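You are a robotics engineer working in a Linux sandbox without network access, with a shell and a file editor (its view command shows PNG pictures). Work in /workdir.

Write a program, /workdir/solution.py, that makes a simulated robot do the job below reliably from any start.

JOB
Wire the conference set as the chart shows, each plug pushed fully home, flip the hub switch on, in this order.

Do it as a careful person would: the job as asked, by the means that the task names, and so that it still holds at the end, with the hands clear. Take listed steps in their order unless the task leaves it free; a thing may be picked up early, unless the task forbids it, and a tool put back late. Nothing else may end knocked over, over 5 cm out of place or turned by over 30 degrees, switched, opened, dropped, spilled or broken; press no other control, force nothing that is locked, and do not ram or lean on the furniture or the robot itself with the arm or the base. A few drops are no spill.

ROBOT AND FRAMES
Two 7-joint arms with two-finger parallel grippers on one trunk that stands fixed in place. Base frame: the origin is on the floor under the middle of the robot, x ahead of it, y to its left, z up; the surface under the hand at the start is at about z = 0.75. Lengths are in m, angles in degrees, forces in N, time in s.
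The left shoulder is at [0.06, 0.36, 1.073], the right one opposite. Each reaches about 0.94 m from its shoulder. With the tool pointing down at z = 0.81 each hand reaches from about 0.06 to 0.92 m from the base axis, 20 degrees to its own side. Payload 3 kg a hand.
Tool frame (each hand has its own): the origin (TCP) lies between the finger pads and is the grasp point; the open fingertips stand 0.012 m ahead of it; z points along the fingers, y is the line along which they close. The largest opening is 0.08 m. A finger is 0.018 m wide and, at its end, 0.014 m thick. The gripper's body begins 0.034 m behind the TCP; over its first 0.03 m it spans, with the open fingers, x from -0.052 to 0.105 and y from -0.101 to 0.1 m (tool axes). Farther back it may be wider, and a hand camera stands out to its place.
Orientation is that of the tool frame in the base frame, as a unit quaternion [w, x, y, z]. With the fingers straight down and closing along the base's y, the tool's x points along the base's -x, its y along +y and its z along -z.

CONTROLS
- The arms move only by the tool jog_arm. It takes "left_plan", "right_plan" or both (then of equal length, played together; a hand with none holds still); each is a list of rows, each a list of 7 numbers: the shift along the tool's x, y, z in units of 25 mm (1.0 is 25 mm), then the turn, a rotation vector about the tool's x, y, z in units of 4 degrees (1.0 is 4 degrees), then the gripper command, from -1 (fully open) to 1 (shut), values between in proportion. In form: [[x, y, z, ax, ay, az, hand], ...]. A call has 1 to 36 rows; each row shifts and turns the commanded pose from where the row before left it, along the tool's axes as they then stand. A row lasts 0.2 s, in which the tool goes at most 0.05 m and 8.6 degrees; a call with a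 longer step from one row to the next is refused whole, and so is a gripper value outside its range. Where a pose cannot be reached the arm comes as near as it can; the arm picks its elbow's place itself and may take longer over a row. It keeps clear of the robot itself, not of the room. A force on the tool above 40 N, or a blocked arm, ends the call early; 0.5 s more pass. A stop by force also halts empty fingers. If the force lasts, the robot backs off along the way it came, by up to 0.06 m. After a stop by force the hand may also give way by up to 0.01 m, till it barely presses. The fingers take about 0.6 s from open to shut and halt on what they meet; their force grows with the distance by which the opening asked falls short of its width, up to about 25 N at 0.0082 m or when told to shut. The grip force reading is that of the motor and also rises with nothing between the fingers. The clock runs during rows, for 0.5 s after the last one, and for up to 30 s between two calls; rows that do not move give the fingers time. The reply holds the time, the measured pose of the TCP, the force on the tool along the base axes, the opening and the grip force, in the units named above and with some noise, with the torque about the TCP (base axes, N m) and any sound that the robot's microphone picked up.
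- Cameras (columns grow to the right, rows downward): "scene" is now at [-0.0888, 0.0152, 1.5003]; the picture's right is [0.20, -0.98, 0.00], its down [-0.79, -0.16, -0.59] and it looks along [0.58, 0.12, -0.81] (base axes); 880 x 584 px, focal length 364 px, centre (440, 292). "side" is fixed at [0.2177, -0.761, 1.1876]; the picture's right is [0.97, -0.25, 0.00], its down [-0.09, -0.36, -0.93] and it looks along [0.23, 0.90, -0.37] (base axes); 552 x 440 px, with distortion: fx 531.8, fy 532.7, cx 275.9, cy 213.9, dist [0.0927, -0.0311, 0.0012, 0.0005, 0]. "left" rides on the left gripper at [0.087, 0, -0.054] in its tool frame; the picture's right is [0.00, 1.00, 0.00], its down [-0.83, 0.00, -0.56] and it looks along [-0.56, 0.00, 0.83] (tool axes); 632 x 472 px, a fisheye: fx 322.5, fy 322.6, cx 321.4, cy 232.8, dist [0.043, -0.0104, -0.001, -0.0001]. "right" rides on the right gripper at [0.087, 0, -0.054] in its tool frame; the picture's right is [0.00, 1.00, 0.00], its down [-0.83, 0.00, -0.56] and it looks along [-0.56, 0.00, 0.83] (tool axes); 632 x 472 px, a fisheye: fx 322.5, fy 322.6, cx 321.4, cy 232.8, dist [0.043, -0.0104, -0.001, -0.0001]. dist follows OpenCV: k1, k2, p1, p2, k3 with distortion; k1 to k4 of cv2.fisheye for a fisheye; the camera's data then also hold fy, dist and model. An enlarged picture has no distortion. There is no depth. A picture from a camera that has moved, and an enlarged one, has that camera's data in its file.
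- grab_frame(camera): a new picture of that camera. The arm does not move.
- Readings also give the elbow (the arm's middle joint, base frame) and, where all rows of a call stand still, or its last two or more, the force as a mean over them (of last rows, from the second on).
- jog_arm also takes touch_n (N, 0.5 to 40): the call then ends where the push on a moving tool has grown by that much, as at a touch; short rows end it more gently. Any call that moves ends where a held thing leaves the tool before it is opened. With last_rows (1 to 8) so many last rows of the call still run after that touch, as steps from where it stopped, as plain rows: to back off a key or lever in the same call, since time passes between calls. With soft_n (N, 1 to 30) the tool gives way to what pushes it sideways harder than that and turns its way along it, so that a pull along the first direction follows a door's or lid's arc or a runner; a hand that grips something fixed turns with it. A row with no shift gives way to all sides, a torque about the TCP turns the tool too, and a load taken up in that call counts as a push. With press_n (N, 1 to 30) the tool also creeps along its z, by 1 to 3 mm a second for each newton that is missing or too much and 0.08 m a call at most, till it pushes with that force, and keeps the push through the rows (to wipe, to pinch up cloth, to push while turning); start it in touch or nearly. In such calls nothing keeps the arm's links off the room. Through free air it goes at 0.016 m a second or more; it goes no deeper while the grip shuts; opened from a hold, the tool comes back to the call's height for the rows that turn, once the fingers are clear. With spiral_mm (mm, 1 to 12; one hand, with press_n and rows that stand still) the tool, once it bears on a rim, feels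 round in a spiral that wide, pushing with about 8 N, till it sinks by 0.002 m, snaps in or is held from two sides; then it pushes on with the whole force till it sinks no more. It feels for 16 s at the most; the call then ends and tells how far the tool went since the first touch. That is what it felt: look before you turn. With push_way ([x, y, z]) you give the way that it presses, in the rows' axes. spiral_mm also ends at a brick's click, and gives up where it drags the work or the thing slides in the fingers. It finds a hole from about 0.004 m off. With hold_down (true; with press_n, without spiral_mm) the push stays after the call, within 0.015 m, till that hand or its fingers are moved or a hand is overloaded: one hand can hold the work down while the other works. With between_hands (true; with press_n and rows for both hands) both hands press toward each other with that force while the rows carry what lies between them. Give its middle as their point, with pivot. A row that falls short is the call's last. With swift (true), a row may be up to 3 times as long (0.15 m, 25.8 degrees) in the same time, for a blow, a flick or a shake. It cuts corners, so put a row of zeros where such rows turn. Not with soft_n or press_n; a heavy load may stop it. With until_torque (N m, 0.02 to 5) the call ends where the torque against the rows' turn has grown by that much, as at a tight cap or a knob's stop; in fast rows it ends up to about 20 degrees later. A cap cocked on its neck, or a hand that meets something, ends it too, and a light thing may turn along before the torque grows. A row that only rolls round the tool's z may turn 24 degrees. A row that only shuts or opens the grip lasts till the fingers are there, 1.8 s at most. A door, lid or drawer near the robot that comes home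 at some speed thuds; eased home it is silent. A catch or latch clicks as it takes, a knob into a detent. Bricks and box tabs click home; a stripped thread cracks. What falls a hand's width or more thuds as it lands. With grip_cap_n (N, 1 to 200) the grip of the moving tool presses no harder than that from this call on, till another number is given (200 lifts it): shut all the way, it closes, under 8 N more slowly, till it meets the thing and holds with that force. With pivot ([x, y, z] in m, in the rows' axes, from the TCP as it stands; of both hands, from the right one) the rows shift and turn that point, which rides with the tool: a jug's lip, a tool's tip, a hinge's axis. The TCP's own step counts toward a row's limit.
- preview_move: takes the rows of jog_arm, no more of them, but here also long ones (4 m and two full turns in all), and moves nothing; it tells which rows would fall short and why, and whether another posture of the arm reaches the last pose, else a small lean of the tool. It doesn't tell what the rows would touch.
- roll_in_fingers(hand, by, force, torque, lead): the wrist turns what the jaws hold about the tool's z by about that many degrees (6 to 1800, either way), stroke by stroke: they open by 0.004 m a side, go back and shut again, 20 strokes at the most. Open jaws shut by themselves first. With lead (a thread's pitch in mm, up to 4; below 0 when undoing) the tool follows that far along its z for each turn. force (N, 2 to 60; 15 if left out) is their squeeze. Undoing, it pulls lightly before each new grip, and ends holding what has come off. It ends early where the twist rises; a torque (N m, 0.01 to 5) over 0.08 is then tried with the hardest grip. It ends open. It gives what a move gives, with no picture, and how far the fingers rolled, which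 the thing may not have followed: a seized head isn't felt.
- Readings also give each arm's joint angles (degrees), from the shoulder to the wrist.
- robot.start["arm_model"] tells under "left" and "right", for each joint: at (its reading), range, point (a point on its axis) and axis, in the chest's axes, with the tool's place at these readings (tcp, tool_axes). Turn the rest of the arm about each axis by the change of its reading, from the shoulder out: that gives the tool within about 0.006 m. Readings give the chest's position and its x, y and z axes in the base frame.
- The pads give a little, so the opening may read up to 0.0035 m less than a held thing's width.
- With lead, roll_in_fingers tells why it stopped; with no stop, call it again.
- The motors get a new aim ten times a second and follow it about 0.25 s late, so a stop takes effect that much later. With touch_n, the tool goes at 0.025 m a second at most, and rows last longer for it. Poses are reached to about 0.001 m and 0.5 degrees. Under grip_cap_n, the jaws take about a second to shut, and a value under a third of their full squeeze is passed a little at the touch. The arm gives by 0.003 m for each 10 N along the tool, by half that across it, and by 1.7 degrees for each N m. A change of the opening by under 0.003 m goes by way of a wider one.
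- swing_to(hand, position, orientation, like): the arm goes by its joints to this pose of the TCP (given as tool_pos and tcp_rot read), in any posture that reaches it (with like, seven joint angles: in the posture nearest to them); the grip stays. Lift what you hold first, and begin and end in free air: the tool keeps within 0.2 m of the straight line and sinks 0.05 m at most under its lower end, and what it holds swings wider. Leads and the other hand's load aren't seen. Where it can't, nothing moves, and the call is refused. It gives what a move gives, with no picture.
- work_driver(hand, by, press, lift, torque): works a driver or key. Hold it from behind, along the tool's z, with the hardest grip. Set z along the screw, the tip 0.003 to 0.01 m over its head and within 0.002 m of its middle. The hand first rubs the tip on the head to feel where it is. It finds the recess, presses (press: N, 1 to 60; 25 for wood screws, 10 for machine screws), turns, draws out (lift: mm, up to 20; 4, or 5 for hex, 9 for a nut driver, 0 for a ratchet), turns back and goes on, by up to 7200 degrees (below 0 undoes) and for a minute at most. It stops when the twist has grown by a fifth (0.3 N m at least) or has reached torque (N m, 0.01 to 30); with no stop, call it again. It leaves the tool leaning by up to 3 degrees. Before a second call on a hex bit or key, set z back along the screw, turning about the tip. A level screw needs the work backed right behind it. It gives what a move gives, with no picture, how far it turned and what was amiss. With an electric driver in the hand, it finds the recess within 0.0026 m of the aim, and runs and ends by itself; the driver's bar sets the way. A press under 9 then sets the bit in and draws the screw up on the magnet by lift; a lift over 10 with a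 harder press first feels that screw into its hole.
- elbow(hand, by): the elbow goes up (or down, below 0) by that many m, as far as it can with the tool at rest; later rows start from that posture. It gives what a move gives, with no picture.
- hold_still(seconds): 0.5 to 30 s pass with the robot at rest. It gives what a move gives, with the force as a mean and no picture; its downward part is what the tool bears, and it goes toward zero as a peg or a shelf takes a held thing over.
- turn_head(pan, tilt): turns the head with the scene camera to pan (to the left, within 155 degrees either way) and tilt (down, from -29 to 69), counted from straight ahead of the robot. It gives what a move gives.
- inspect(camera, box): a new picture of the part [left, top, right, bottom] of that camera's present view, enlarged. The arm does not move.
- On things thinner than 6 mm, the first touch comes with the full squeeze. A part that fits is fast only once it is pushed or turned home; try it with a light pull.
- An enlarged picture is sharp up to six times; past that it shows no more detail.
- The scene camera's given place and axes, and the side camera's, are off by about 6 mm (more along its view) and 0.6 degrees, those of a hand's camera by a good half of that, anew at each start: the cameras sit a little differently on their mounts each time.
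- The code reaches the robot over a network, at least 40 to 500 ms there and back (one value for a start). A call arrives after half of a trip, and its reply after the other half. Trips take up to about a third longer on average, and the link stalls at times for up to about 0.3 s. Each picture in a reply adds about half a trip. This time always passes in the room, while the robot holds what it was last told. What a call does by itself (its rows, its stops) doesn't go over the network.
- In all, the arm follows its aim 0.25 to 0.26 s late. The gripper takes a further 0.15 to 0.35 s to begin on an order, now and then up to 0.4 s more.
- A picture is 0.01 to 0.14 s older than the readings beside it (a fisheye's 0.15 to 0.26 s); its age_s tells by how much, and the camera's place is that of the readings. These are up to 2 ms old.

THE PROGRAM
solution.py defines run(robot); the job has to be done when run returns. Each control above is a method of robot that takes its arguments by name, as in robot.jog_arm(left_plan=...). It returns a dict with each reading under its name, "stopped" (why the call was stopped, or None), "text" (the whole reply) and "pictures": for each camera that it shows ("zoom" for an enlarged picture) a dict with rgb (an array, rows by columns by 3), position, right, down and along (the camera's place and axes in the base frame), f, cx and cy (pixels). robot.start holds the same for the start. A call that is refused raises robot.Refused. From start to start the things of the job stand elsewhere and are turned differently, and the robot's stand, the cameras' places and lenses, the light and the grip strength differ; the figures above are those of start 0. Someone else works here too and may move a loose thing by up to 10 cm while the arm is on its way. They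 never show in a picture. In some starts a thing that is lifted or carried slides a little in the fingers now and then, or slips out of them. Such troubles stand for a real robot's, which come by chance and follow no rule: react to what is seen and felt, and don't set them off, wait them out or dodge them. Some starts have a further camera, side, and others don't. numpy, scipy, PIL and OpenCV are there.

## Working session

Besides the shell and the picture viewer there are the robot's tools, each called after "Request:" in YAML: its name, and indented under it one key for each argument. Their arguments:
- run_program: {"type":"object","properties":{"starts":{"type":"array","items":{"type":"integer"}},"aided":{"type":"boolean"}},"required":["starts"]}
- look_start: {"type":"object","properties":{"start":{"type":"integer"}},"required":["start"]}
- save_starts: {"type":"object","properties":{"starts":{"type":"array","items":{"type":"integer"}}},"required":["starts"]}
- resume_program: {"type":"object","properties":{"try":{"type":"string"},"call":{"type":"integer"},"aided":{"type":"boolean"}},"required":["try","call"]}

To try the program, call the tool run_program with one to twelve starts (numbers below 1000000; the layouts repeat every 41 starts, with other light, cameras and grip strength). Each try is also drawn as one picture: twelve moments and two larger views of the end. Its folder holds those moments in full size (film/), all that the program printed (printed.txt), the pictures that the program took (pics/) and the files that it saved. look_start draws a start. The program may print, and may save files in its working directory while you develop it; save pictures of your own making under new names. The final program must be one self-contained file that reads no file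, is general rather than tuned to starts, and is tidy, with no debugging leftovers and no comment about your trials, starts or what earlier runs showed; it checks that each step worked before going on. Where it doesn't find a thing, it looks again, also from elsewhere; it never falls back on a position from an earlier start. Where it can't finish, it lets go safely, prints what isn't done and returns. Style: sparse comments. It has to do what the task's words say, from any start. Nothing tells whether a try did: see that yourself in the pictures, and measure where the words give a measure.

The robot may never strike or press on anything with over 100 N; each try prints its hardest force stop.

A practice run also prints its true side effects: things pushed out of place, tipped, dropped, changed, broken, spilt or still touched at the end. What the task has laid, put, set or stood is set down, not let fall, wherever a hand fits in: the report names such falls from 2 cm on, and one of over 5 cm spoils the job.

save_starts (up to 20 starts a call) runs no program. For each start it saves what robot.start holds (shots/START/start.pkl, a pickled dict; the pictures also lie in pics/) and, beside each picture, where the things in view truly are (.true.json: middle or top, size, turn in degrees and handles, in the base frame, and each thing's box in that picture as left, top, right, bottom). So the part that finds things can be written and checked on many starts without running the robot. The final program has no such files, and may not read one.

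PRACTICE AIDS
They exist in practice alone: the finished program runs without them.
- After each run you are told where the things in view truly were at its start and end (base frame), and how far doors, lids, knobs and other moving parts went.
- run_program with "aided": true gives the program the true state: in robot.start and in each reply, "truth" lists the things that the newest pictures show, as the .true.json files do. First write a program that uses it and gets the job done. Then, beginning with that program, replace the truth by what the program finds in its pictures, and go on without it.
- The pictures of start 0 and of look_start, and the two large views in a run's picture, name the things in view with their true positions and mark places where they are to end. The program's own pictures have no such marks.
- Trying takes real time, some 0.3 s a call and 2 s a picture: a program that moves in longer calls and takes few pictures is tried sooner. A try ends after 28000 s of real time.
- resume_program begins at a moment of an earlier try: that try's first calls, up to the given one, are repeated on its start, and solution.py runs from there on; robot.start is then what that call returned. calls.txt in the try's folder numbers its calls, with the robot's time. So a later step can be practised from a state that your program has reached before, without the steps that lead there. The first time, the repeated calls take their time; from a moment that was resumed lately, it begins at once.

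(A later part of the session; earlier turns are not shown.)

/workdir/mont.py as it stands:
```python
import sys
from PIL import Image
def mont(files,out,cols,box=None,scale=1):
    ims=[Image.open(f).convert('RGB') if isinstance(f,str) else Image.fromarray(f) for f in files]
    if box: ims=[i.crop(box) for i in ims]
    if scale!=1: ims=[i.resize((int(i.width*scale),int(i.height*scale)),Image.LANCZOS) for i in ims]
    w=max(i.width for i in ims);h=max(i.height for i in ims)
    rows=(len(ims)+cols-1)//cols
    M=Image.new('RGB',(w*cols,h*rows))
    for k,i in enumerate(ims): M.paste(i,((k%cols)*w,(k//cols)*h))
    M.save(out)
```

View /workdir/v/a.png

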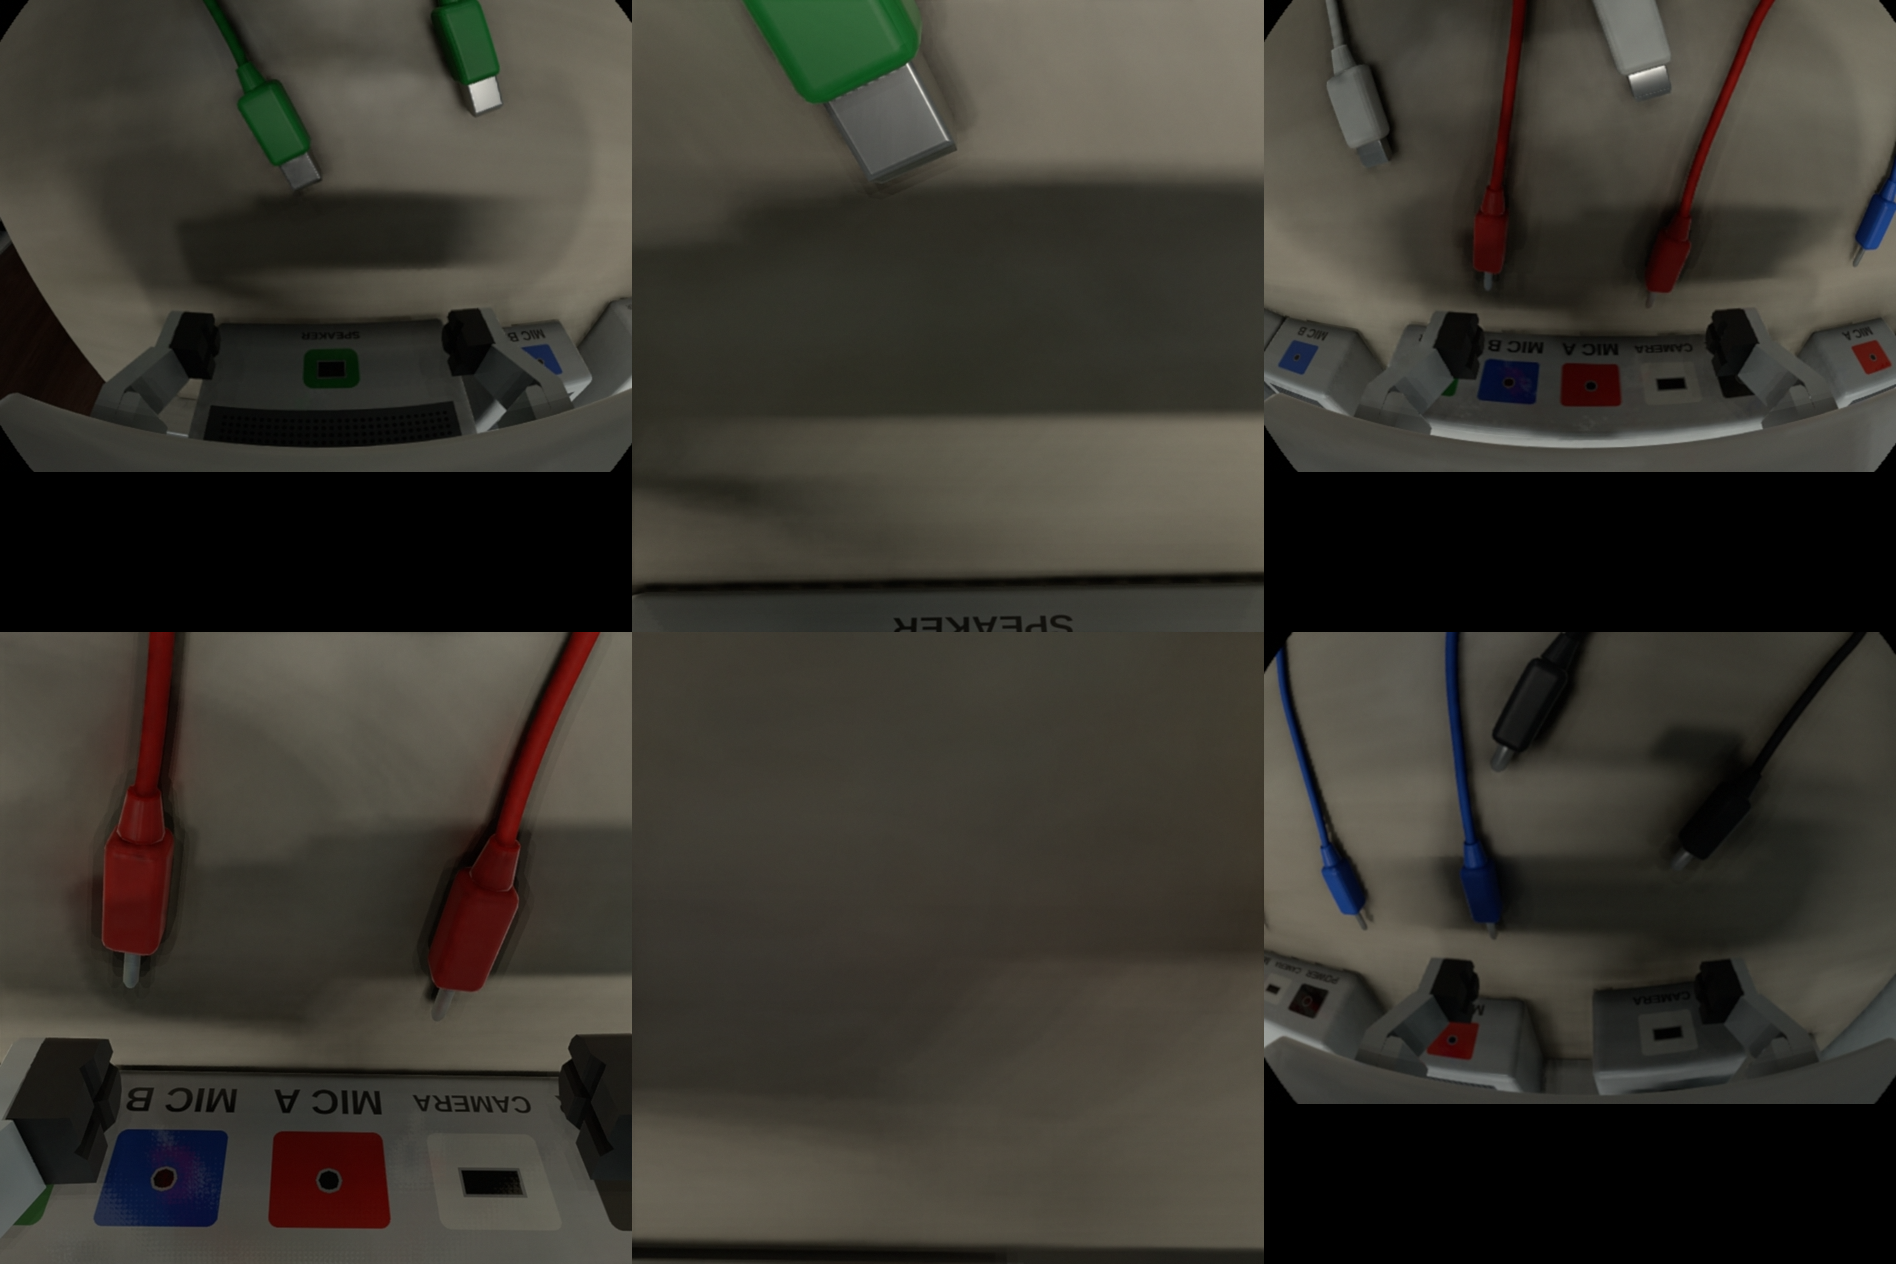

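View /workdir/v/b.png

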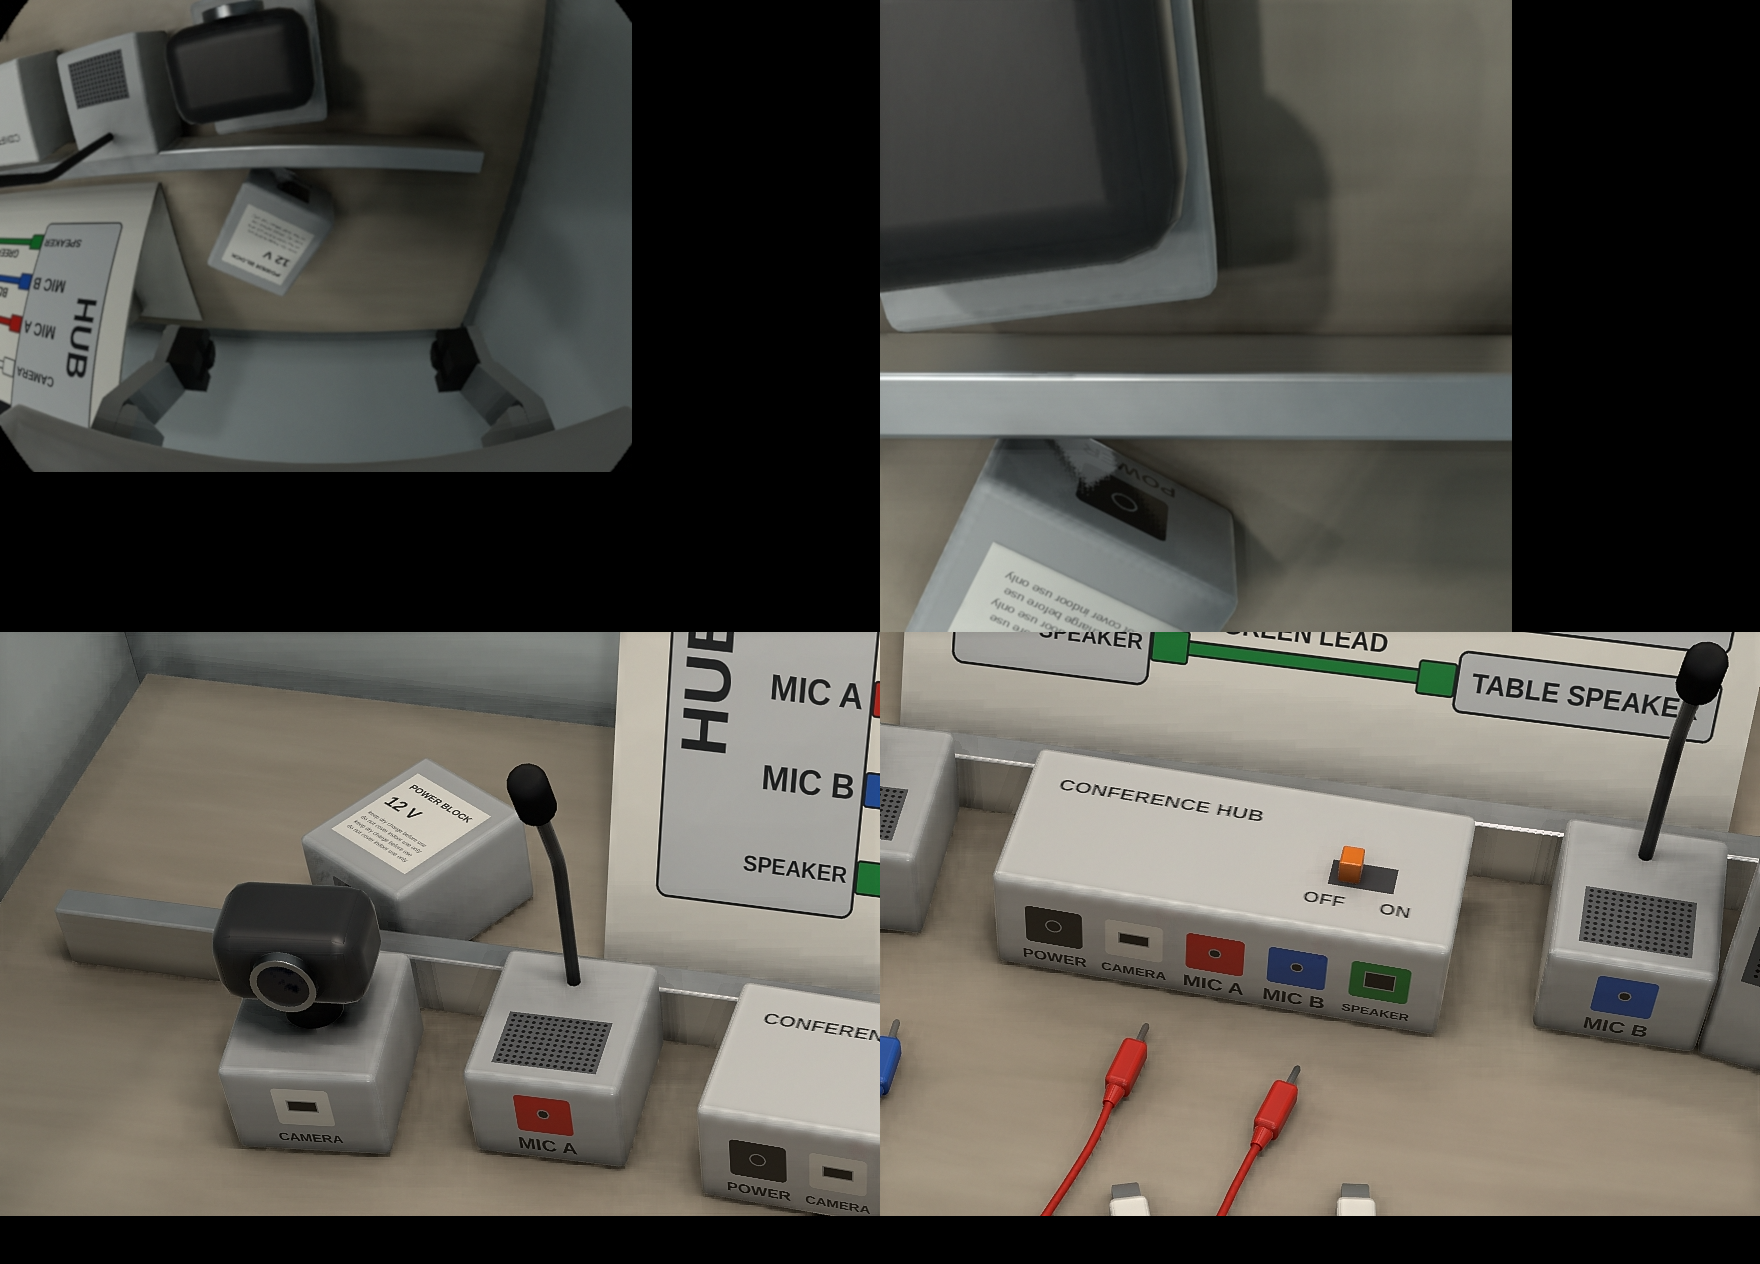

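```bash
cd /workdir; python3 -c "
import pickle,numpy as np
np.set_printoptions(precision=4,suppress=True,linewidth=200)
for i in range(20):
    s=pickle.load(open(f'shots/{i}/start.pkl','rb'))
    o=[]
    for h in ['left','right']:
        p=s['pictures'][h]
        o+= [np.array(s[h+'_tool_pos']),p['position']-s[h+'_tool_pos'],np.array(s['arm_model'][h]['tcp'])+s['chest position']-s[h+'_tool_pos']]
    print(i,*o,s['head pan, tilt'],s['pictures']['scene']['position'])
"
mkdir -p src; cat > src/base0.py <<'E'
import numpy as np, pickle, time, cv2
from scipy.spatial.transform import Rotation as Rot
np.set_printoptions(precision=4,suppress=True,linewidth=200)
def down(yaw=0,pitch=0,roll=0):
    return Rot.from_euler('ZXY',[yaw,roll,-pitch],degrees=True).as_matrix()@np.diag([-1,1,-1.])
def proj(p,P):
    d=np.asarray(P,float)-p['position']
    x=d@p['right'];y=d@p['down'];z=d@p['along']
    fy=p.get('fy',p['f'])
    if p.get('model')=='fisheye':
        r=np.hypot(x,y)+1e-12;th=np.arctan2(r,z);k=p['dist']
        td=th*(1+k[0]*th**2+k[1]*th**4+k[2]*th**6+k[3]*th**8)
        return np.stack([p['cx']+p['f']*td*x/r,p['cy']+fy*td*y/r],-1)
    return np.stack([p['cx']+p['f']*x/z,p['cy']+fy*y/z],-1)
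LOG=[]
class Arm:
    def __init__(s,robot,h):
        s.robot=robot;s.h=h;s.r=robot.start;s.p,s.R=s.pose();s.g=1-2*min(0.08,s.r[h+'_opening']+0.0005)/0.08
        if s.r[h+'_gripper_force']>5: s.g=1
    def pose(s):
        q=s.r[s.h+'_tcp_rot']; return np.array(s.r[s.h+'_tool_pos']),Rot.from_quat([q[1],q[2],q[3],q[0]]).as_matrix()
    def go(s,p1=None,R1=None,w=None,step=0.04,ang=7,still=0,**kw):
        p1=s.p if p1 is None else np.array(p1,float); R1=s.R if R1 is None else R1
        if w is not None: s.g=1-2*w/0.08
        p,R=s.p,s.R
        rv=Rot.from_matrix(R.T@R1).as_rotvec()
        n=int(max(1,np.ceil(np.linalg.norm(p1-p)/step),np.ceil(np.degrees(np.linalg.norm(rv))/ang)))
        out=[]
        for i in range(n):
            out.append([*(R.T@(p1-p)/n/0.025),*(np.degrees(rv/n)/4),s.g])
            R=R@Rot.from_rotvec(rv/n).as_matrix()
        out+=[[0]*6+[s.g]]*still
        s.r=s.robot.jog_arm(**{s.h+'_plan':[[float(x) for x in o] for o in out]},**kw)
        s.p,s.R=p1,R1
        if s.r['stopped'] or 'press_n' in kw: s.p,s.R=s.pose()
        return s.r
    def say(s,tag=''):
        p,R=s.pose();r=s.r;h=s.h
        extra=[l for l in r['text'].split('\n') if not l.startswith(('left_','right_','chest','head','clock','stops so','left joints','right joints'))]
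        print(tag,r['clock'],'p',p,'err mm',(1000*(p-s.p)).round(1),'deg',np.degrees(Rot.from_matrix(R@s.R.T).as_rotvec()).round(2),'F',r[h+'_wrist_force'],'T',r[h+'_torque'],'w',r[h+'_opening'],r[h+'_gripper_force'],extra)
    def snap(s,P=None,rad=0.05,tag=''):
        p,R=s.pose()
        if P is None: q=s.robot.grab_frame(camera=s.h)['pictures'][s.h]
        else:
            c=dict(position=p+R@[0.087,0,-0.054],right=R@[0,1,0],down=R@[-0.8273,0,-0.5618],along=R@[-0.5618,0,0.8273],f=322.5,cx=321.4,cy=232.8,model='fisheye',dist=[0.043,-0.0104,-0.001,-0.0001])
            u=proj(c,P);k=322.5*rad/np.linalg.norm(P-c['position'])
            q=s.robot.inspect(camera=s.h,box=[int(max(0,u[0]-k)),int(max(0,u[1]-k)),int(min(632,u[0]+k)),int(min(472,u[1]+k))])['pictures']['zoom']
        q=dict(q);q.update(tp=p,tR=R,h=s.h,tag=tag,w=s.r[s.h+'_opening'],joints=s.r[s.h+'_joint angles']);LOG.append(q)
        return q
def dump():
    pickle.dump(LOG,open('log.pkl','wb'))
E
cat > src/e1.py <<'E'
def run(robot):
    t0=time.time()
    L=Arm(robot,'left');Rr=Arm(robot,'right')
    L.go([0.45,0.38,1.0],down(0,15));Rr.go([0.45,-0.38,1.0],down(0,15))
    for a,sg in ((Rr,-1),(L,1)):
        a.go([0.45,0.0,0.9],down(0,15),still=2);a.say()
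        a.snap(tag='fish')
        a.snap(a.pose()[0],0.055,'fingers')
        hub=np.array([0.592,0.015,0.78])
        for yaw,pitch,d,z in ((0,15,0.09,0.83),(30,15,0.11,0.84),(-30,15,0.11,0.84),(0,35,0.11,0.86),(0,0,0.07,0.87)):
            R=down(yaw,pitch);u=np.array([np.cos(np.radians(yaw)),np.sin(np.radians(yaw)),0])
            p=hub-d*u;p[2]=z
            a.go(p,R,still=3);a.say()
            a.snap(hub,0.1,'hub')
        for y in ([-0.16,-0.29] if sg<0 else [0.19,0.29,0.39]):
            for yaw in (-15,15):
                c=np.array([0.585,y,0.78]);u=np.array([np.cos(np.radians(yaw)),np.sin(np.radians(yaw)),0])
                p=c-0.1*u;p[2]=0.83
                a.go(p,down(yaw,25),still=3);a.say()
                a.snap(c,0.07,'dev')
        a.go([0.45,0.38*sg,1.0],down(0,15))
        for i in range(3): a.go(still=2);a.say('still')
        for i in range(6): a.go(a.p+[0,0.0003,0.0003]);a.say('small')
        for i in range(6): a.go(a.p-[0,0.0003,0.0003]);a.say('small')
    dump();print(time.time()-t0)
E
cat src/base0.py src/e1.py > solution.py
```

```text
0 [0.5796 0.3777 1.1348] [-0.0861  0.0007  0.0533] [ 0.     -0.0001  0.    ] [ 0.5076 -0.0891  1.0891] [-0.0869 -0.0008  0.0538] [0.0001 0.     0.    ] [11.4, 53.9] [-0.0888  0.0152  1.5003]
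1 [0.5648 0.3395 1.1554] [-0.0862  0.0008  0.0535] [ 0.0002 -0.0002  0.0003] [ 0.6137 -0.2348  1.0817] [-0.0871 -0.0009  0.0537] [-0.0003 -0.0002  0.0002] [12.0, 56.1] [-0.0913  0.0154  1.4974]
2 [0.5375 0.1726 1.0795] [-0.0869  0.0009  0.0535] [ 0.0003 -0.0002 -0.0001] [ 0.5551 -0.1926  1.0674] [-0.0861 -0.0006  0.0539] [ 0.      0.0001 -0.0001] [-2.4, 52.8] [-0.0861 -0.0034  1.5019]
3 [0.5892 0.1878 1.1276] [-0.0865  0.0009  0.0536] [-0.0001 -0.0001 -0.0002] [ 0.624  -0.2968  1.1283] [-0.0869 -0.001   0.0537] [-0.0003 -0.0002 -0.0002] [1.4, 54.3] [-0.0878  0.0018  1.4998]
4 [0.6561 0.2349 1.0657] [-0.087  -0.0005  0.0536] [ 0.0001 -0.0001  0.0001] [ 0.6281 -0.2977  1.0877] [-0.0859  0.0004  0.0533] [-0.0002 -0.0003  0.    ] [2.8, 54.4] [-0.088   0.0037  1.4997]
5 [0.5877 0.2594 1.1484] [-0.0866 -0.001   0.0535] [ 0.     -0.0001 -0.    ] [ 0.5376 -0.2802  1.1127] [-0.0867  0.0006  0.0536] [ 0.      0.0001 -0.0001] [0.3, 53.8] [-0.0871  0.0003  1.5005]
6 [0.471  0.3455 1.1001] [-0.0865  0.0009  0.0537] [0.0001 0.0001 0.0002] [ 0.6111 -0.1543  1.0722] [-0.0865 -0.0007  0.0538] [ 0.0001 -0.      0.0002] [8.4, 52.8] [-0.087   0.0114  1.5017]
7 [0.5697 0.2951 1.0828] [-0.0855 -0.0005  0.0538] [0.     0.0001 0.    ] [ 0.5158 -0.2296  1.1118] [-0.0873  0.0007  0.0539] [-0.0002  0.0001  0.0001] [0.2, 53.7] [-0.0872  0.0003  1.5005]
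8 [0.5302 0.2687 1.1591] [-0.0866  0.0011  0.0536] [ 0.0001 -0.0002  0.0001] [ 0.4805 -0.2332  1.0834] [-0.0866 -0.0009  0.0535] [-0.0001 -0.0002 -0.0001] [0.4, 58.1] [-0.0922  0.0005  1.4949]
9 [0.5796 0.1918 1.0936] [-0.0872  0.0009  0.0536] [0.0001 0.0003 0.0001] [ 0.6164 -0.2845  1.1529] [-0.0863 -0.0007  0.0538] [ 0.0002  0.0003 -0.0001] [5.4, 54.9] [-0.0888  0.0071  1.499 ]
10 [0.5464 0.253  1.1568] [-0.0871  0.0007  0.0535] [ 0.0002 -0.0003 -0.0002] [ 0.6076 -0.2297  1.1062] [-0.0862 -0.0004  0.0537] [ 0.     -0.0001 -0.0001] [7.0, 54.9] [-0.0889  0.0092  1.499 ]
11 [0.6167 0.2971 1.1331] [-0.0857  0.0009  0.0538] [-0.0002  0.0003  0.0001] [ 0.6368 -0.2243  1.0809] [-0.0873 -0.0006  0.0534] [-0.0002  0.     -0.0003] [3.7, 55.0] [-0.0887  0.0049  1.4988]
12 [0.5624 0.2045 1.1433] [-0.0854  0.0001  0.0536] [ 0.0003 -0.0003  0.    ] [ 0.627  -0.2085  1.1343] [-0.0874 -0.0005  0.0542] [ 0.0001 -0.0004  0.0001] [6.7, 58.4] [-0.093   0.0084  1.4945]
13 [0.6168 0.2683 1.1249] [-0.0859  0.0005  0.0536] [-0.0001  0.      0.    ] [ 0.5514 -0.2856  1.1268] [-0.0873 -0.0005  0.0536] [-0.0002  0.0002 -0.0001] [2.8, 53.8] [-0.0873  0.0038  1.5004]
14 [0.6199 0.2713 1.0892] [-0.0879  0.0001  0.0537] [-0.0001 -0.0003  0.    ] [ 0.4802 -0.2572  1.1737] [-0.0858 -0.0006  0.054 ] [ 0.0001 -0.0001  0.    ] [-2.4, 53.8] [-0.0873 -0.0032  1.5004]
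15 [0.5882 0.2813 1.0866] [-0.0875  0.      0.0533] [ 0.0002 -0.0002 -0.0001] [ 0.5088 -0.1886  1.0794] [-0.0859 -0.0002  0.0538] [ 0.0002 -0.0003  0.    ] [2.4, 53.8] [-0.0873  0.0031  1.5004]
16 [0.5965 0.2829 1.153 ] [-0.0864 -0.0009  0.0536] [ 0.0001 -0.0001  0.0002] [ 0.5751 -0.2355  1.1288] [-0.0867  0.0005  0.0538] [-0.0001 -0.0004  0.0003] [0.1, 52.0] [-0.0853  0.0001  1.5028]
17 [0.4835 0.2449 1.1204] [-0.0856 -0.0002  0.0538] [ 0.0004 -0.0003  0.0001] [ 0.5042 -0.1874  1.0926] [-0.087   0.0001  0.0538] [ 0.0001 -0.0001  0.0001] [2.6, 53.6] [-0.087   0.0035  1.5007]
18 [0.538 0.228 1.11 ] [-0.0868 -0.0008  0.0535] [ 0.     -0.0002 -0.0001] [ 0.5331 -0.1746  1.1563] [-0.0863  0.0005  0.0538] [-0.0001 -0.0002  0.0001] [-3.4, 54.5] [-0.0881 -0.0044  1.4995]
19 [0.5648 0.268  1.1456] [-0.0861  0.0009  0.0532] [0. 0. 0.] [ 0.5329 -0.1786  1.1708] [-0.0872 -0.0005  0.0537] [-0.0001 -0.0001 -0.    ] [3.8, 54.0] [-0.0875  0.0051  1.5002]
```

Request:
run_program:
  starts: [3]
  aided: true

```text
start 3: the program ran to its end; ended at 109 s after 80 calls; force stops 0; side effects: none; picture: runs/003_start3/film.png
truly, at the start (base frame, m): black lead middle [0.351, 0.347, 0.752]; black plug middle [0.486, 0.31, 0.756], turned -120.0 degrees; black plug middle [0.45, 0.248, 0.756], turned -120.0 degrees; white lead middle [0.369, -0.249, 0.752]; white plug middle [0.473, -0.156, 0.755], turned -63.0 degrees; white plug middle [0.505, -0.221, 0.755], turned -63.0 degrees; red lead middle [0.4, 0.003, 0.752]; red plug middle [0.541, 0.024, 0.756], turned -96.0 degrees; red plug middle [0.533, -0.048, 0.756], turned -96.0 degrees; blue lead middle [0.363, 0.157, 0.752]; blue plug middle [0.503, 0.176, 0.756], turned -97.0 degrees; blue plug middle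 [0.494, 0.105, 0.756], turned -97.0 degrees; green lead middle [0.381, -0.384, 0.752]; green plug middle [0.482, -0.284, 0.756], turned -60.0 degrees; green plug middle [0.518, -0.347, 0.756], turned -60.0 degrees; hub switch middle [0.629, -0.041, 0.814], slid to 0.0 (shut 0.0, open 0.012)
truly, at the end (base frame, m): black lead middle [0.351, 0.347, 0.752]; black plug middle [0.486, 0.31, 0.756], turned -120.0 degrees; black plug middle [0.45, 0.248, 0.756], turned -120.0 degrees; white lead middle [0.369, -0.249, 0.752]; white plug middle [0.473, -0.156, 0.755], turned -63.0 degrees; white plug middle [0.505, -0.221, 0.755], turned -63.0 degrees; red lead middle [0.4, 0.003, 0.752]; red plug middle [0.541, 0.024, 0.756], turned -96.0 degrees; red plug middle [0.533, -0.048, 0.756], turned -96.0 degrees; blue lead middle [0.363, 0.157, 0.752]; blue plug middle [0.503, 0.176, 0.756], turned -97.0 degrees; blue plug middle [0.494, 0.105, 0.756], turned -97.0 degrees; green lead middle [0.381, -0.384, 0.752]; green plug middle [0.482, -0.284, 0.756], turned -60.0 degrees; green plug middle [0.518, -0.347, 0.756], turned -60.0 degrees; hub switch middle [0.629, -0.041, 0.814], slid to 0.0 (shut 0.0, open 0.012)
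truly, parts that move: hub switch slides from 0 (shut) to 12 (open) mm: 0 at the start, 0 to 0 on the way, 0 at the end
dest press of base, trunk or arm so far: 100 N']
still 97.4 p [0.4699 0.3706 0.8982] err mm [ 0.  -0.2  0.1] deg [0. 0. 0.] F [0.1, 0.0, -0.3] T [-0.01, -0.02, -0.03] w 0.0799 0.2 ['hardest press of base, trunk or arm so far: 100 N']
small 98.4 p [0.4699 0.3706 0.8982] err mm [ 0.  -0.5 -0.2] deg [0. 0. 0.] F [-0.3, 0.2, 0.4] T [-0.04, -0.02, 0.03] w 0.0799 0.0 ['hardest press of base, trunk or arm so far: 100 N']
small 99.4 p [0.4699 0.3706 0.8982] err mm [ 0.  -0.8 -0.5] deg [0. 0. 0.] F [0.3, -1.0, -0.1] T [-0.02, -0.01, -0.04] w 0.0799 0.2 ['hardest press of base, trunk or arm so far: 100 N']
small 100.3 p [0.4698 0.3707 0.8993] err mm [-0.1 -1.   0.3] deg [0. 0. 0.] F [-0.3, -0.4, 0.2] T [0.04, 0.0, -0.03] w 0.0799 0.1 ['hardest press of base, trunk or arm so far: 100 N']
small 101.3 p [0.4698 0.3717 0.8992] err mm [-0.1 -0.3 -0.1] deg [0. 0. 0.] F [0.6, 0.2, 0.5] T [0.01, 0.01, -0.04] w 0.0799 0.2 ['hardest press of base, trunk or arm so far: 100 N']
small 102.3 p [0.4698 0.3717 0.8992] err mm [-0.1 -0.6 -0.4] deg [0. 0. 0.] F [-0.1, 0.0, -0.2] T [-0.01, 0.04, -0.06] w 0.0799 0.2 ['hardest press of base, trunk or arm so far: 100 N']
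small 103.2 p [0.4698 0.3727 0.8991] err mm [-0.1  0.1 -0.8] deg [0. 0. 0.] F [-0.1, -0.7, 0.1] T [0.0, 0.02, -0.02] w 0.0799 0.0 ['hardest press of base, trunk or arm so far: 100 N']
small 104.2 p [0.4697 0.3727 0.8991] err mm [-0.2  0.4 -0.5] deg [0. 0. 0.] F [0.0, 0.2, -0.6] T [-0.01, 0.0, -0.01] w 0.0799 0.1 ['hardest press of base, trunk or arm so far: 100 N']
small 105.2 p [0.4698 0.3718 0.8992] err mm [-0.1 -0.2 -0.1] deg [ 0.12 -0.11  0.02] F [0.1, -1.1, -0.2] T [-0.03, 0.01, 0.0] w 0.0799 0.1 ['hardest press of base, trunk or arm so far: 100 N']
small 106.1 p [0.4697 0.3716 0.8981] err mm [-0.2 -0.1 -0.9] deg [ 0.12 -0.11  0.02] F [-1.2, 0.7, 0.1] T [0.02, 0.01, -0.01] w 0.0799 0.1 ['hardest press of base, trunk or arm so far: 100 N']
small 107.1 p [0.4696 0.3716 0.8982] err mm [-0.3  0.2 -0.5] deg [ 0.12 -0.11  0.02] F [0.0, -0.5, 0.2] T [0.0, -0.01, 0.0] w 0.0799 0.2 ['hardest press of base, trunk or arm so far: 100 N']
small 108.1 p [0.4697 0.3709 0.8972] err mm [-0.2 -0.2 -1.2] deg [0.11 0.01 0.02] F [0.7, -0.3, 0.6] T [0.05, 0.0, 0.0] w 0.0799 0.0 ['hardest press of base, trunk or arm so far: 100 N']
small 109.1 p [0.4697 0.3708 0.8973] err mm [-0.2  0.  -0.8] deg [ 0.12 -0.11  0.02] F [0.3, 0.2, 0.8] T [0.03, -0.01, 0.02] w 0.0799 0.2 ['hardest press of base, trunk or arm so far: 100 N']
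132.76563620567322
```

```bash
cd /workdir; cut -c1-330 runs/003_start3/printed.txt | sed 's/T \[[^]]*\]//' | head -42; python3 -c "
import pickle
for q in pickle.load(open('runs/003_start3/log.pkl','rb')): print(q['h'],q['tag'],q['joints'],q['f'])
"
```

```text
 7.2 p [0.4474 0.0014 0.8987] err mm [-2.6  1.4 -1.3] deg [ 0.   -0.17  0.  ] F [-0.3, 0.4, 0.1]  w 0.08 0.1 []
 10.0 p [0.5002 0.0153 0.8299] err mm [-1.8  0.3 -0.1] deg [-0.01 -0.17  0.11] F [0.4, 0.3, 0.2]  w 0.08 0.1 []
 12.7 p [ 0.4964 -0.0401  0.8387] err mm [-0.3 -0.1 -1.3] deg [-0.17 -0.16  0.03] F [0.1, -0.2, 0.0]  w 0.08 0.0 []
 16.3 p [0.4965 0.0697 0.8386] err mm [-0.2 -0.3 -1.4] deg [-0.01  0.02 -0.04] F [0.5, 0.1, -0.1]  w 0.08 0.0 []
 19.3 p [0.4825 0.015  0.8585] err mm [ 0.5  0.  -1.5] deg [-0.33  0.2  -0.1 ] F [-0.5, 0.3, -0.9]  w 0.08 0.1 []
 22.1 p [0.5219 0.0145 0.8694] err mm [-0.1 -0.5 -0.6] deg [0.11 0.   0.  ] F [0.0, -0.1, 0.1]  w 0.08 0.1 []
 24.9 p [ 0.4888 -0.137   0.8289] err mm [ 0.4 -2.9 -1.1] deg [ 0.26 -0.08 -0.01] F [-0.6, -0.5, 0.3]  w 0.08 0.0 []
 27.7 p [ 0.4881 -0.1858  0.8291] err mm [-0.3  0.1 -0.9] deg [-0.09  0.17  0.17] F [0.3, 0.2, 1.0]  w 0.08 0.0 []
 30.4 p [ 0.4885 -0.2639  0.8294] err mm [ 0.1  0.2 -0.6] deg [-0.11  0.08  0.14] F [0.0, -0.6, 0.0]  w 0.08 0.0 []
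 33.2 p [ 0.4878 -0.3165  0.83  ] err mm [-0.6 -0.6  0. ] deg [ 0.23  0.24 -0.24] F [-0.9, -0.3, 0.0]  w 0.08 0.1 []
still 38.0 p [ 0.4481 -0.3807  0.9992] err mm [-1.9 -0.7 -0.8] deg [-0.03  0.05  0.23] F [-0.3, 0.0, 1.2]  w 0.08 0.1 []
still 39.4 p [ 0.4481 -0.3807  0.9992] err mm [-1.9 -0.7 -0.8] deg [-0.03  0.05  0.23] F [-1.1, -0.7, 0.8]  w 0.08 0.1 []
still 40.8 p [ 0.4481 -0.3807  0.9992] err mm [-1.9 -0.7 -0.8] deg [-0.03  0.05  0.23] F [-0.1, 0.0, 0.2]  w 0.08 0.1 []
small 41.7 p [ 0.4482 -0.3795  0.9991] err mm [-1.8  0.2 -1.2] deg [-0.14  0.05  0.21] F [0.3, 0.1, 0.0]  w 0.08 0.1 []
small 42.7 p [ 0.4489 -0.3795  1.0002] err mm [-1.1 -0.1 -0.4] deg [-0.03  0.05  0.23] F [0.6, 0.7, -0.4]  w 0.08 0.1 []
small 43.7 p [ 0.4489 -0.3795  1.0002] err mm [-1.1 -0.4 -0.7] deg [-0.03  0.05  0.23] F [-0.4, 0.0, -0.4]  w 0.08 0.0 []
small 44.6 p [ 0.4501 -0.3795  1.0013] err mm [ 0.1 -0.7  0.1] deg [-0.03  0.05  0.23] F [0.5, -0.3, -0.4]  w 0.08 0.1 []
small 45.6 p [ 0.4502 -0.3784  1.001 ] err mm [ 0.2  0.1 -0.5] deg [-0.03  0.05  0.23] F [0.1, -1.1, 0.2]  w 0.08 0.1 []
small 46.6 p [ 0.4503 -0.3785  1.001 ] err mm [ 0.3 -0.3 -0.8] deg [-0.03  0.05  0.23] F [0.1, -0.2, -0.3]  w 0.08 0.1 []
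small 47.5 p [ 0.4493 -0.3793  1.0013] err mm [-0.7 -0.8 -0.2] deg [-0.03  0.05  0.23] F [0.6, 0.5, -0.2]  w 0.08 0.1 []
small 48.5 p [ 0.4494 -0.3791  1.0012] err mm [-0.6 -0.3  0. ] deg [-0.03  0.05  0.23] F [-0.4, 0.0, -0.7]  w 0.08 0.1 []
small 49.5 p [ 0.4494 -0.3791  1.0012] err mm [-0.6 -0.   0.3] deg [-0.03  0.05  0.23] F [0.3, 0.2, 0.0]  w 0.08 0.1 []
small 50.4 p [ 0.4495 -0.379   0.9999] err mm [-0.5  0.4 -0.7] deg [-0.03  0.05  0.23] F [0.3, 0.6, 0.1]  w 0.08 0.1 []
small 51.4 p [ 0.4495 -0.3802  1.0001] err mm [-0.5 -0.5 -0.2] deg [-0.14  0.05  0.21] F [-0.2, -0.3, -0.3]  w 0.08 0.1 []
small 52.4 p [ 0.4496 -0.3801  0.9991] err mm [-0.4 -0.1 -0.9] deg [-0.03  0.05  0.23] F [0.6, 0.5, -0.2]  w 0.08 0.1 []
 55.5 p [0.4511 0.0003 0.8982] err mm [ 1.1  0.3 -1.8] deg [-0.21  0.18 -0.14] F [0.6, -0.2, -0.4]  w 0.0799 0.0 []
 58.3 p [0.5022 0.0167 0.8284] err mm [ 0.2  1.7 -1.6] deg [0.   0.05 0.  ] F [0.5, -0.6, -0.9]  w 0.0799 0.0 []
 61.1 p [ 0.4964 -0.0393  0.8399] err mm [-0.3  0.7 -0.1] deg [-0.17  0.2   0.14] F [0.8, -0.2, 0.2]  w 0.0799 0.1 []
 64.7 p [0.4966 0.0702 0.8394] err mm [-0.1  0.2 -0.6] deg [ 0.02 -0.23  0.1 ] F [-1.0, -0.3, -0.5]  w 0.0799 0.1 []
 68.5 p [0.4824 0.0149 0.8599] err mm [ 0.4 -0.1 -0.1] deg [-0.14 -0.02  0.07] F [-0.4, 0.3, 0.0]  w 0.0799 0.1 []
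 71.3 p [0.5216 0.0154 0.8694] err mm [-0.4  0.4 -0.6] deg [ 0.   -0.11  0.  ] F [0.4, 0.1, 0.4]  w 0.0799 0.2 []
 74.3 p [0.4892 0.2169 0.8292] err mm [ 0.8  1.  -0.8] deg [ 0.08  0.28 -0.06] F [0.1, -0.1, 0.0]  w 0.0799 0.1 []
 77.0 p [0.4878 0.1639 0.8289] err mm [-0.6 -0.2 -1.1] deg [-0.21 -0.07 -0.22] F [-0.5, -1.3, -0.6]  w 0.0799 0.0 []
 79.9 p [0.4879 0.3178 0.8293] err mm [-0.5  1.9 -0.7] deg [-0.05 -0.04 -0.19] F [1.0, 0.8, -0.4]  w 0.0799 0.0 []
 82.7 p [0.4883 0.2642 0.8281] err mm [-0.1  0.1 -1.9] deg [-0.07  0.17  0.06] F [-0.4, -0.2, 0.0]  w 0.0799 0.0 []
 86.0 p [0.4875 0.4003 0.8299] err mm [0. 0. 0.] deg [0. 0. 0.] F [0.5, -0.2, -0.1]  w 0.0799 0.1 ['the left forearm leant on something, up to 30 N', 'stopped in row 7 (left hand): the arm was blocked (forearm on something outside); the commanded pose is now the measured one']
 88.8 p [0.4881 0.3636 0.8294] err mm [-0.3 -0.5 -0.6] deg [-0.05  0.06  0.06] F [0.3, -0.6, -0.8]  w 0.0799 0.0 []
still 94.7 p [0.4699 0.3706 0.8982] err mm [ 0.  -0.2  0.1] deg [0. 0. 0.] F [-0.3, 0.5, 0.0]  w 0.0799 0.1 ['hardest press of base, trunk or arm so far: 100 N']
still 96.0 p [0.4699 0.3706 0.8982] err mm [ 0.  -0.2  0.1] deg [0. 0. 0.] F [0.0, 0.3, 1.2]  w 0.0799 0.0 ['hardest press of base, trunk or arm so far: 100 N']
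still 97.4 p [0.4699 0.3706 0.8982] err mm [ 0.  -0.2  0.1] deg [0. 0. 0.] F [0.1, 0.0, -0.3]  w 0.0799 0.2 ['hardest press of base, trunk or arm so far: 100 N']
small 98.4 p [0.4699 0.3706 0.8982] err mm [ 0.  -0.5 -0.2] deg [0. 0. 0.] F [-0.3, 0.2, 0.4]  w 0.0799 0.0 ['hardest press of base, trunk or arm so far: 100 N']
small 99.4 p [0.4699 0.3706 0.8982] err mm [ 0.  -0.8 -0.5] deg [0. 0. 0.] F [0.3, -1.0, -0.1]  w 0.0799 0.2 ['hardest press of base, trunk or arm so far: 100 N']
right fish [7.4, 12.5, 35.0, 136.5, -39.9, 27.1, 76.0] 322.5
right fingers [7.4, 12.5, 35.0, 136.5, -39.9, 27.1, 76.0] 435.8
right hub [13.5, 28.6, 25.6, 124.6, -53.3, 26.0, 82.9] 491.0
right hub [-1.9, 24.8, 32.1, 134.1, -53.7, 15.0, 47.1] 550.8
right hub [24.1, 32.4, 23.6, 113.2, -43.5, 40.9, 108.5] 550.8
right hub [38.7, 20.0, 2.8, 129.6, -83.4, 23.5, 118.2] 616.9
right hub [13.1, 26.9, 26.4, 117.3, -18.2, 39.7, 51.2] 524.3
right dev [31.3, 16.0, -7.3, 141.4, -78.1, 13.7, 115.1] 822.5
right dev [7.2, 17.8, 5.2, 137.6, -121.4, 0.3, 117.9] 826.3
right dev [-18.8, 13.6, 24.3, 146.6, -102.4, 13.7, 118.5] 826.3
right dev [-41.4, 20.0, 33.8, 140.9, -133.8, 0.2, 107.6] 832.1
left fish [13.4, 11.9, 28.6, 136.5, -36.6, 26.0, 73.1] 322.5
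left fingers [13.4, 11.9, 28.6, 136.5, -36.6, 26.0, 73.1] 435.8
left hub [16.3, 25.3, 19.1, 128.9, -49.9, 21.3, 78.9] 485.5
left hub [26.7, 28.2, 17.7, 118.8, -39.8, 36.2, 105.0] 550.8
left hub [0.8, 21.2, 26.2, 138.3, -47.7, 10.6, 40.5] 551.1
left hub [102.3, 34.7, -57.8, 142.6, -8.5, -4.7, 64.1] 618.8
left hub [54.0, 22.7, -17.2, 121.7, 10.9, 37.0, 29.3] 524.5
left dev [29.5, 16.1, -10.9, 158.3, -3.3, -18.8, 8.0] 821.5
left dev [85.5, 28.0, -44.6, 149.3, 44.6, -3.6, 16.7] 826.7
left dev [4.4, 15.0, -6.6, 161.1, -23.9, -21.9, 7.4] 832.1
left dev [53.4, 18.8, -25.9, 156.7, 38.7, -14.8, 5.7] 820.5
left dev [-19.3, 15.9, -0.8, 157.8, -45.4, -20.1, 10.9] 812.1
left dev [23.7, 15.1, -16.5, 161.8, 16.2, -20.0, 7.2] 831.1
```

View /workdir/runs/003_start3/film.png

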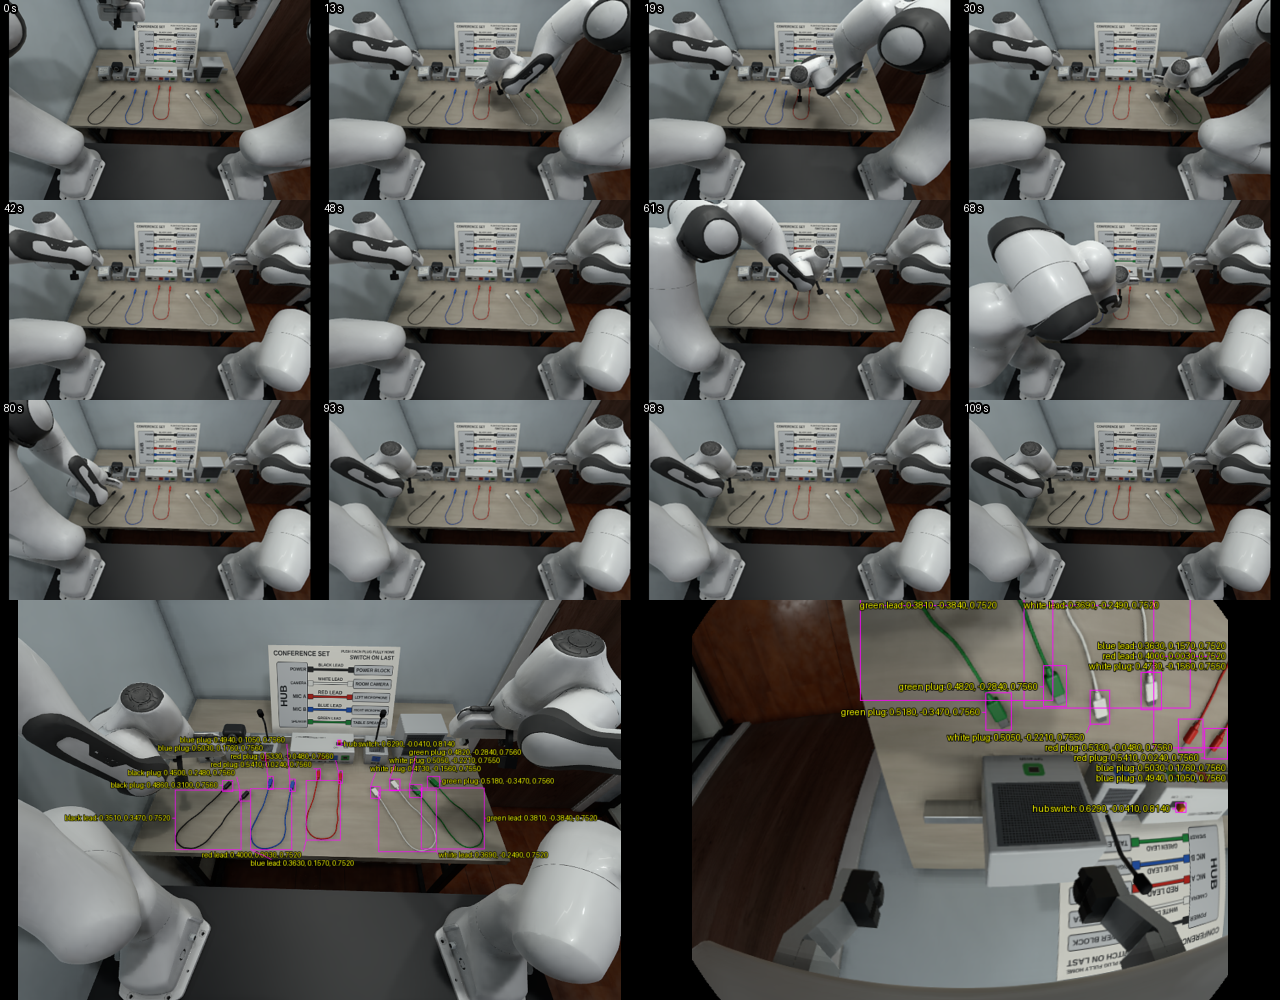

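```bash
cd /workdir; python3 -c "
import pickle
from mont import mont
L=pickle.load(open('runs/003_start3/log.pkl','rb'))
mont([L[i]['rgb'] for i in (1,2,3,9,18,20,22,23,12)],'v/a.png',3)
"
```

```text
(no output)
```

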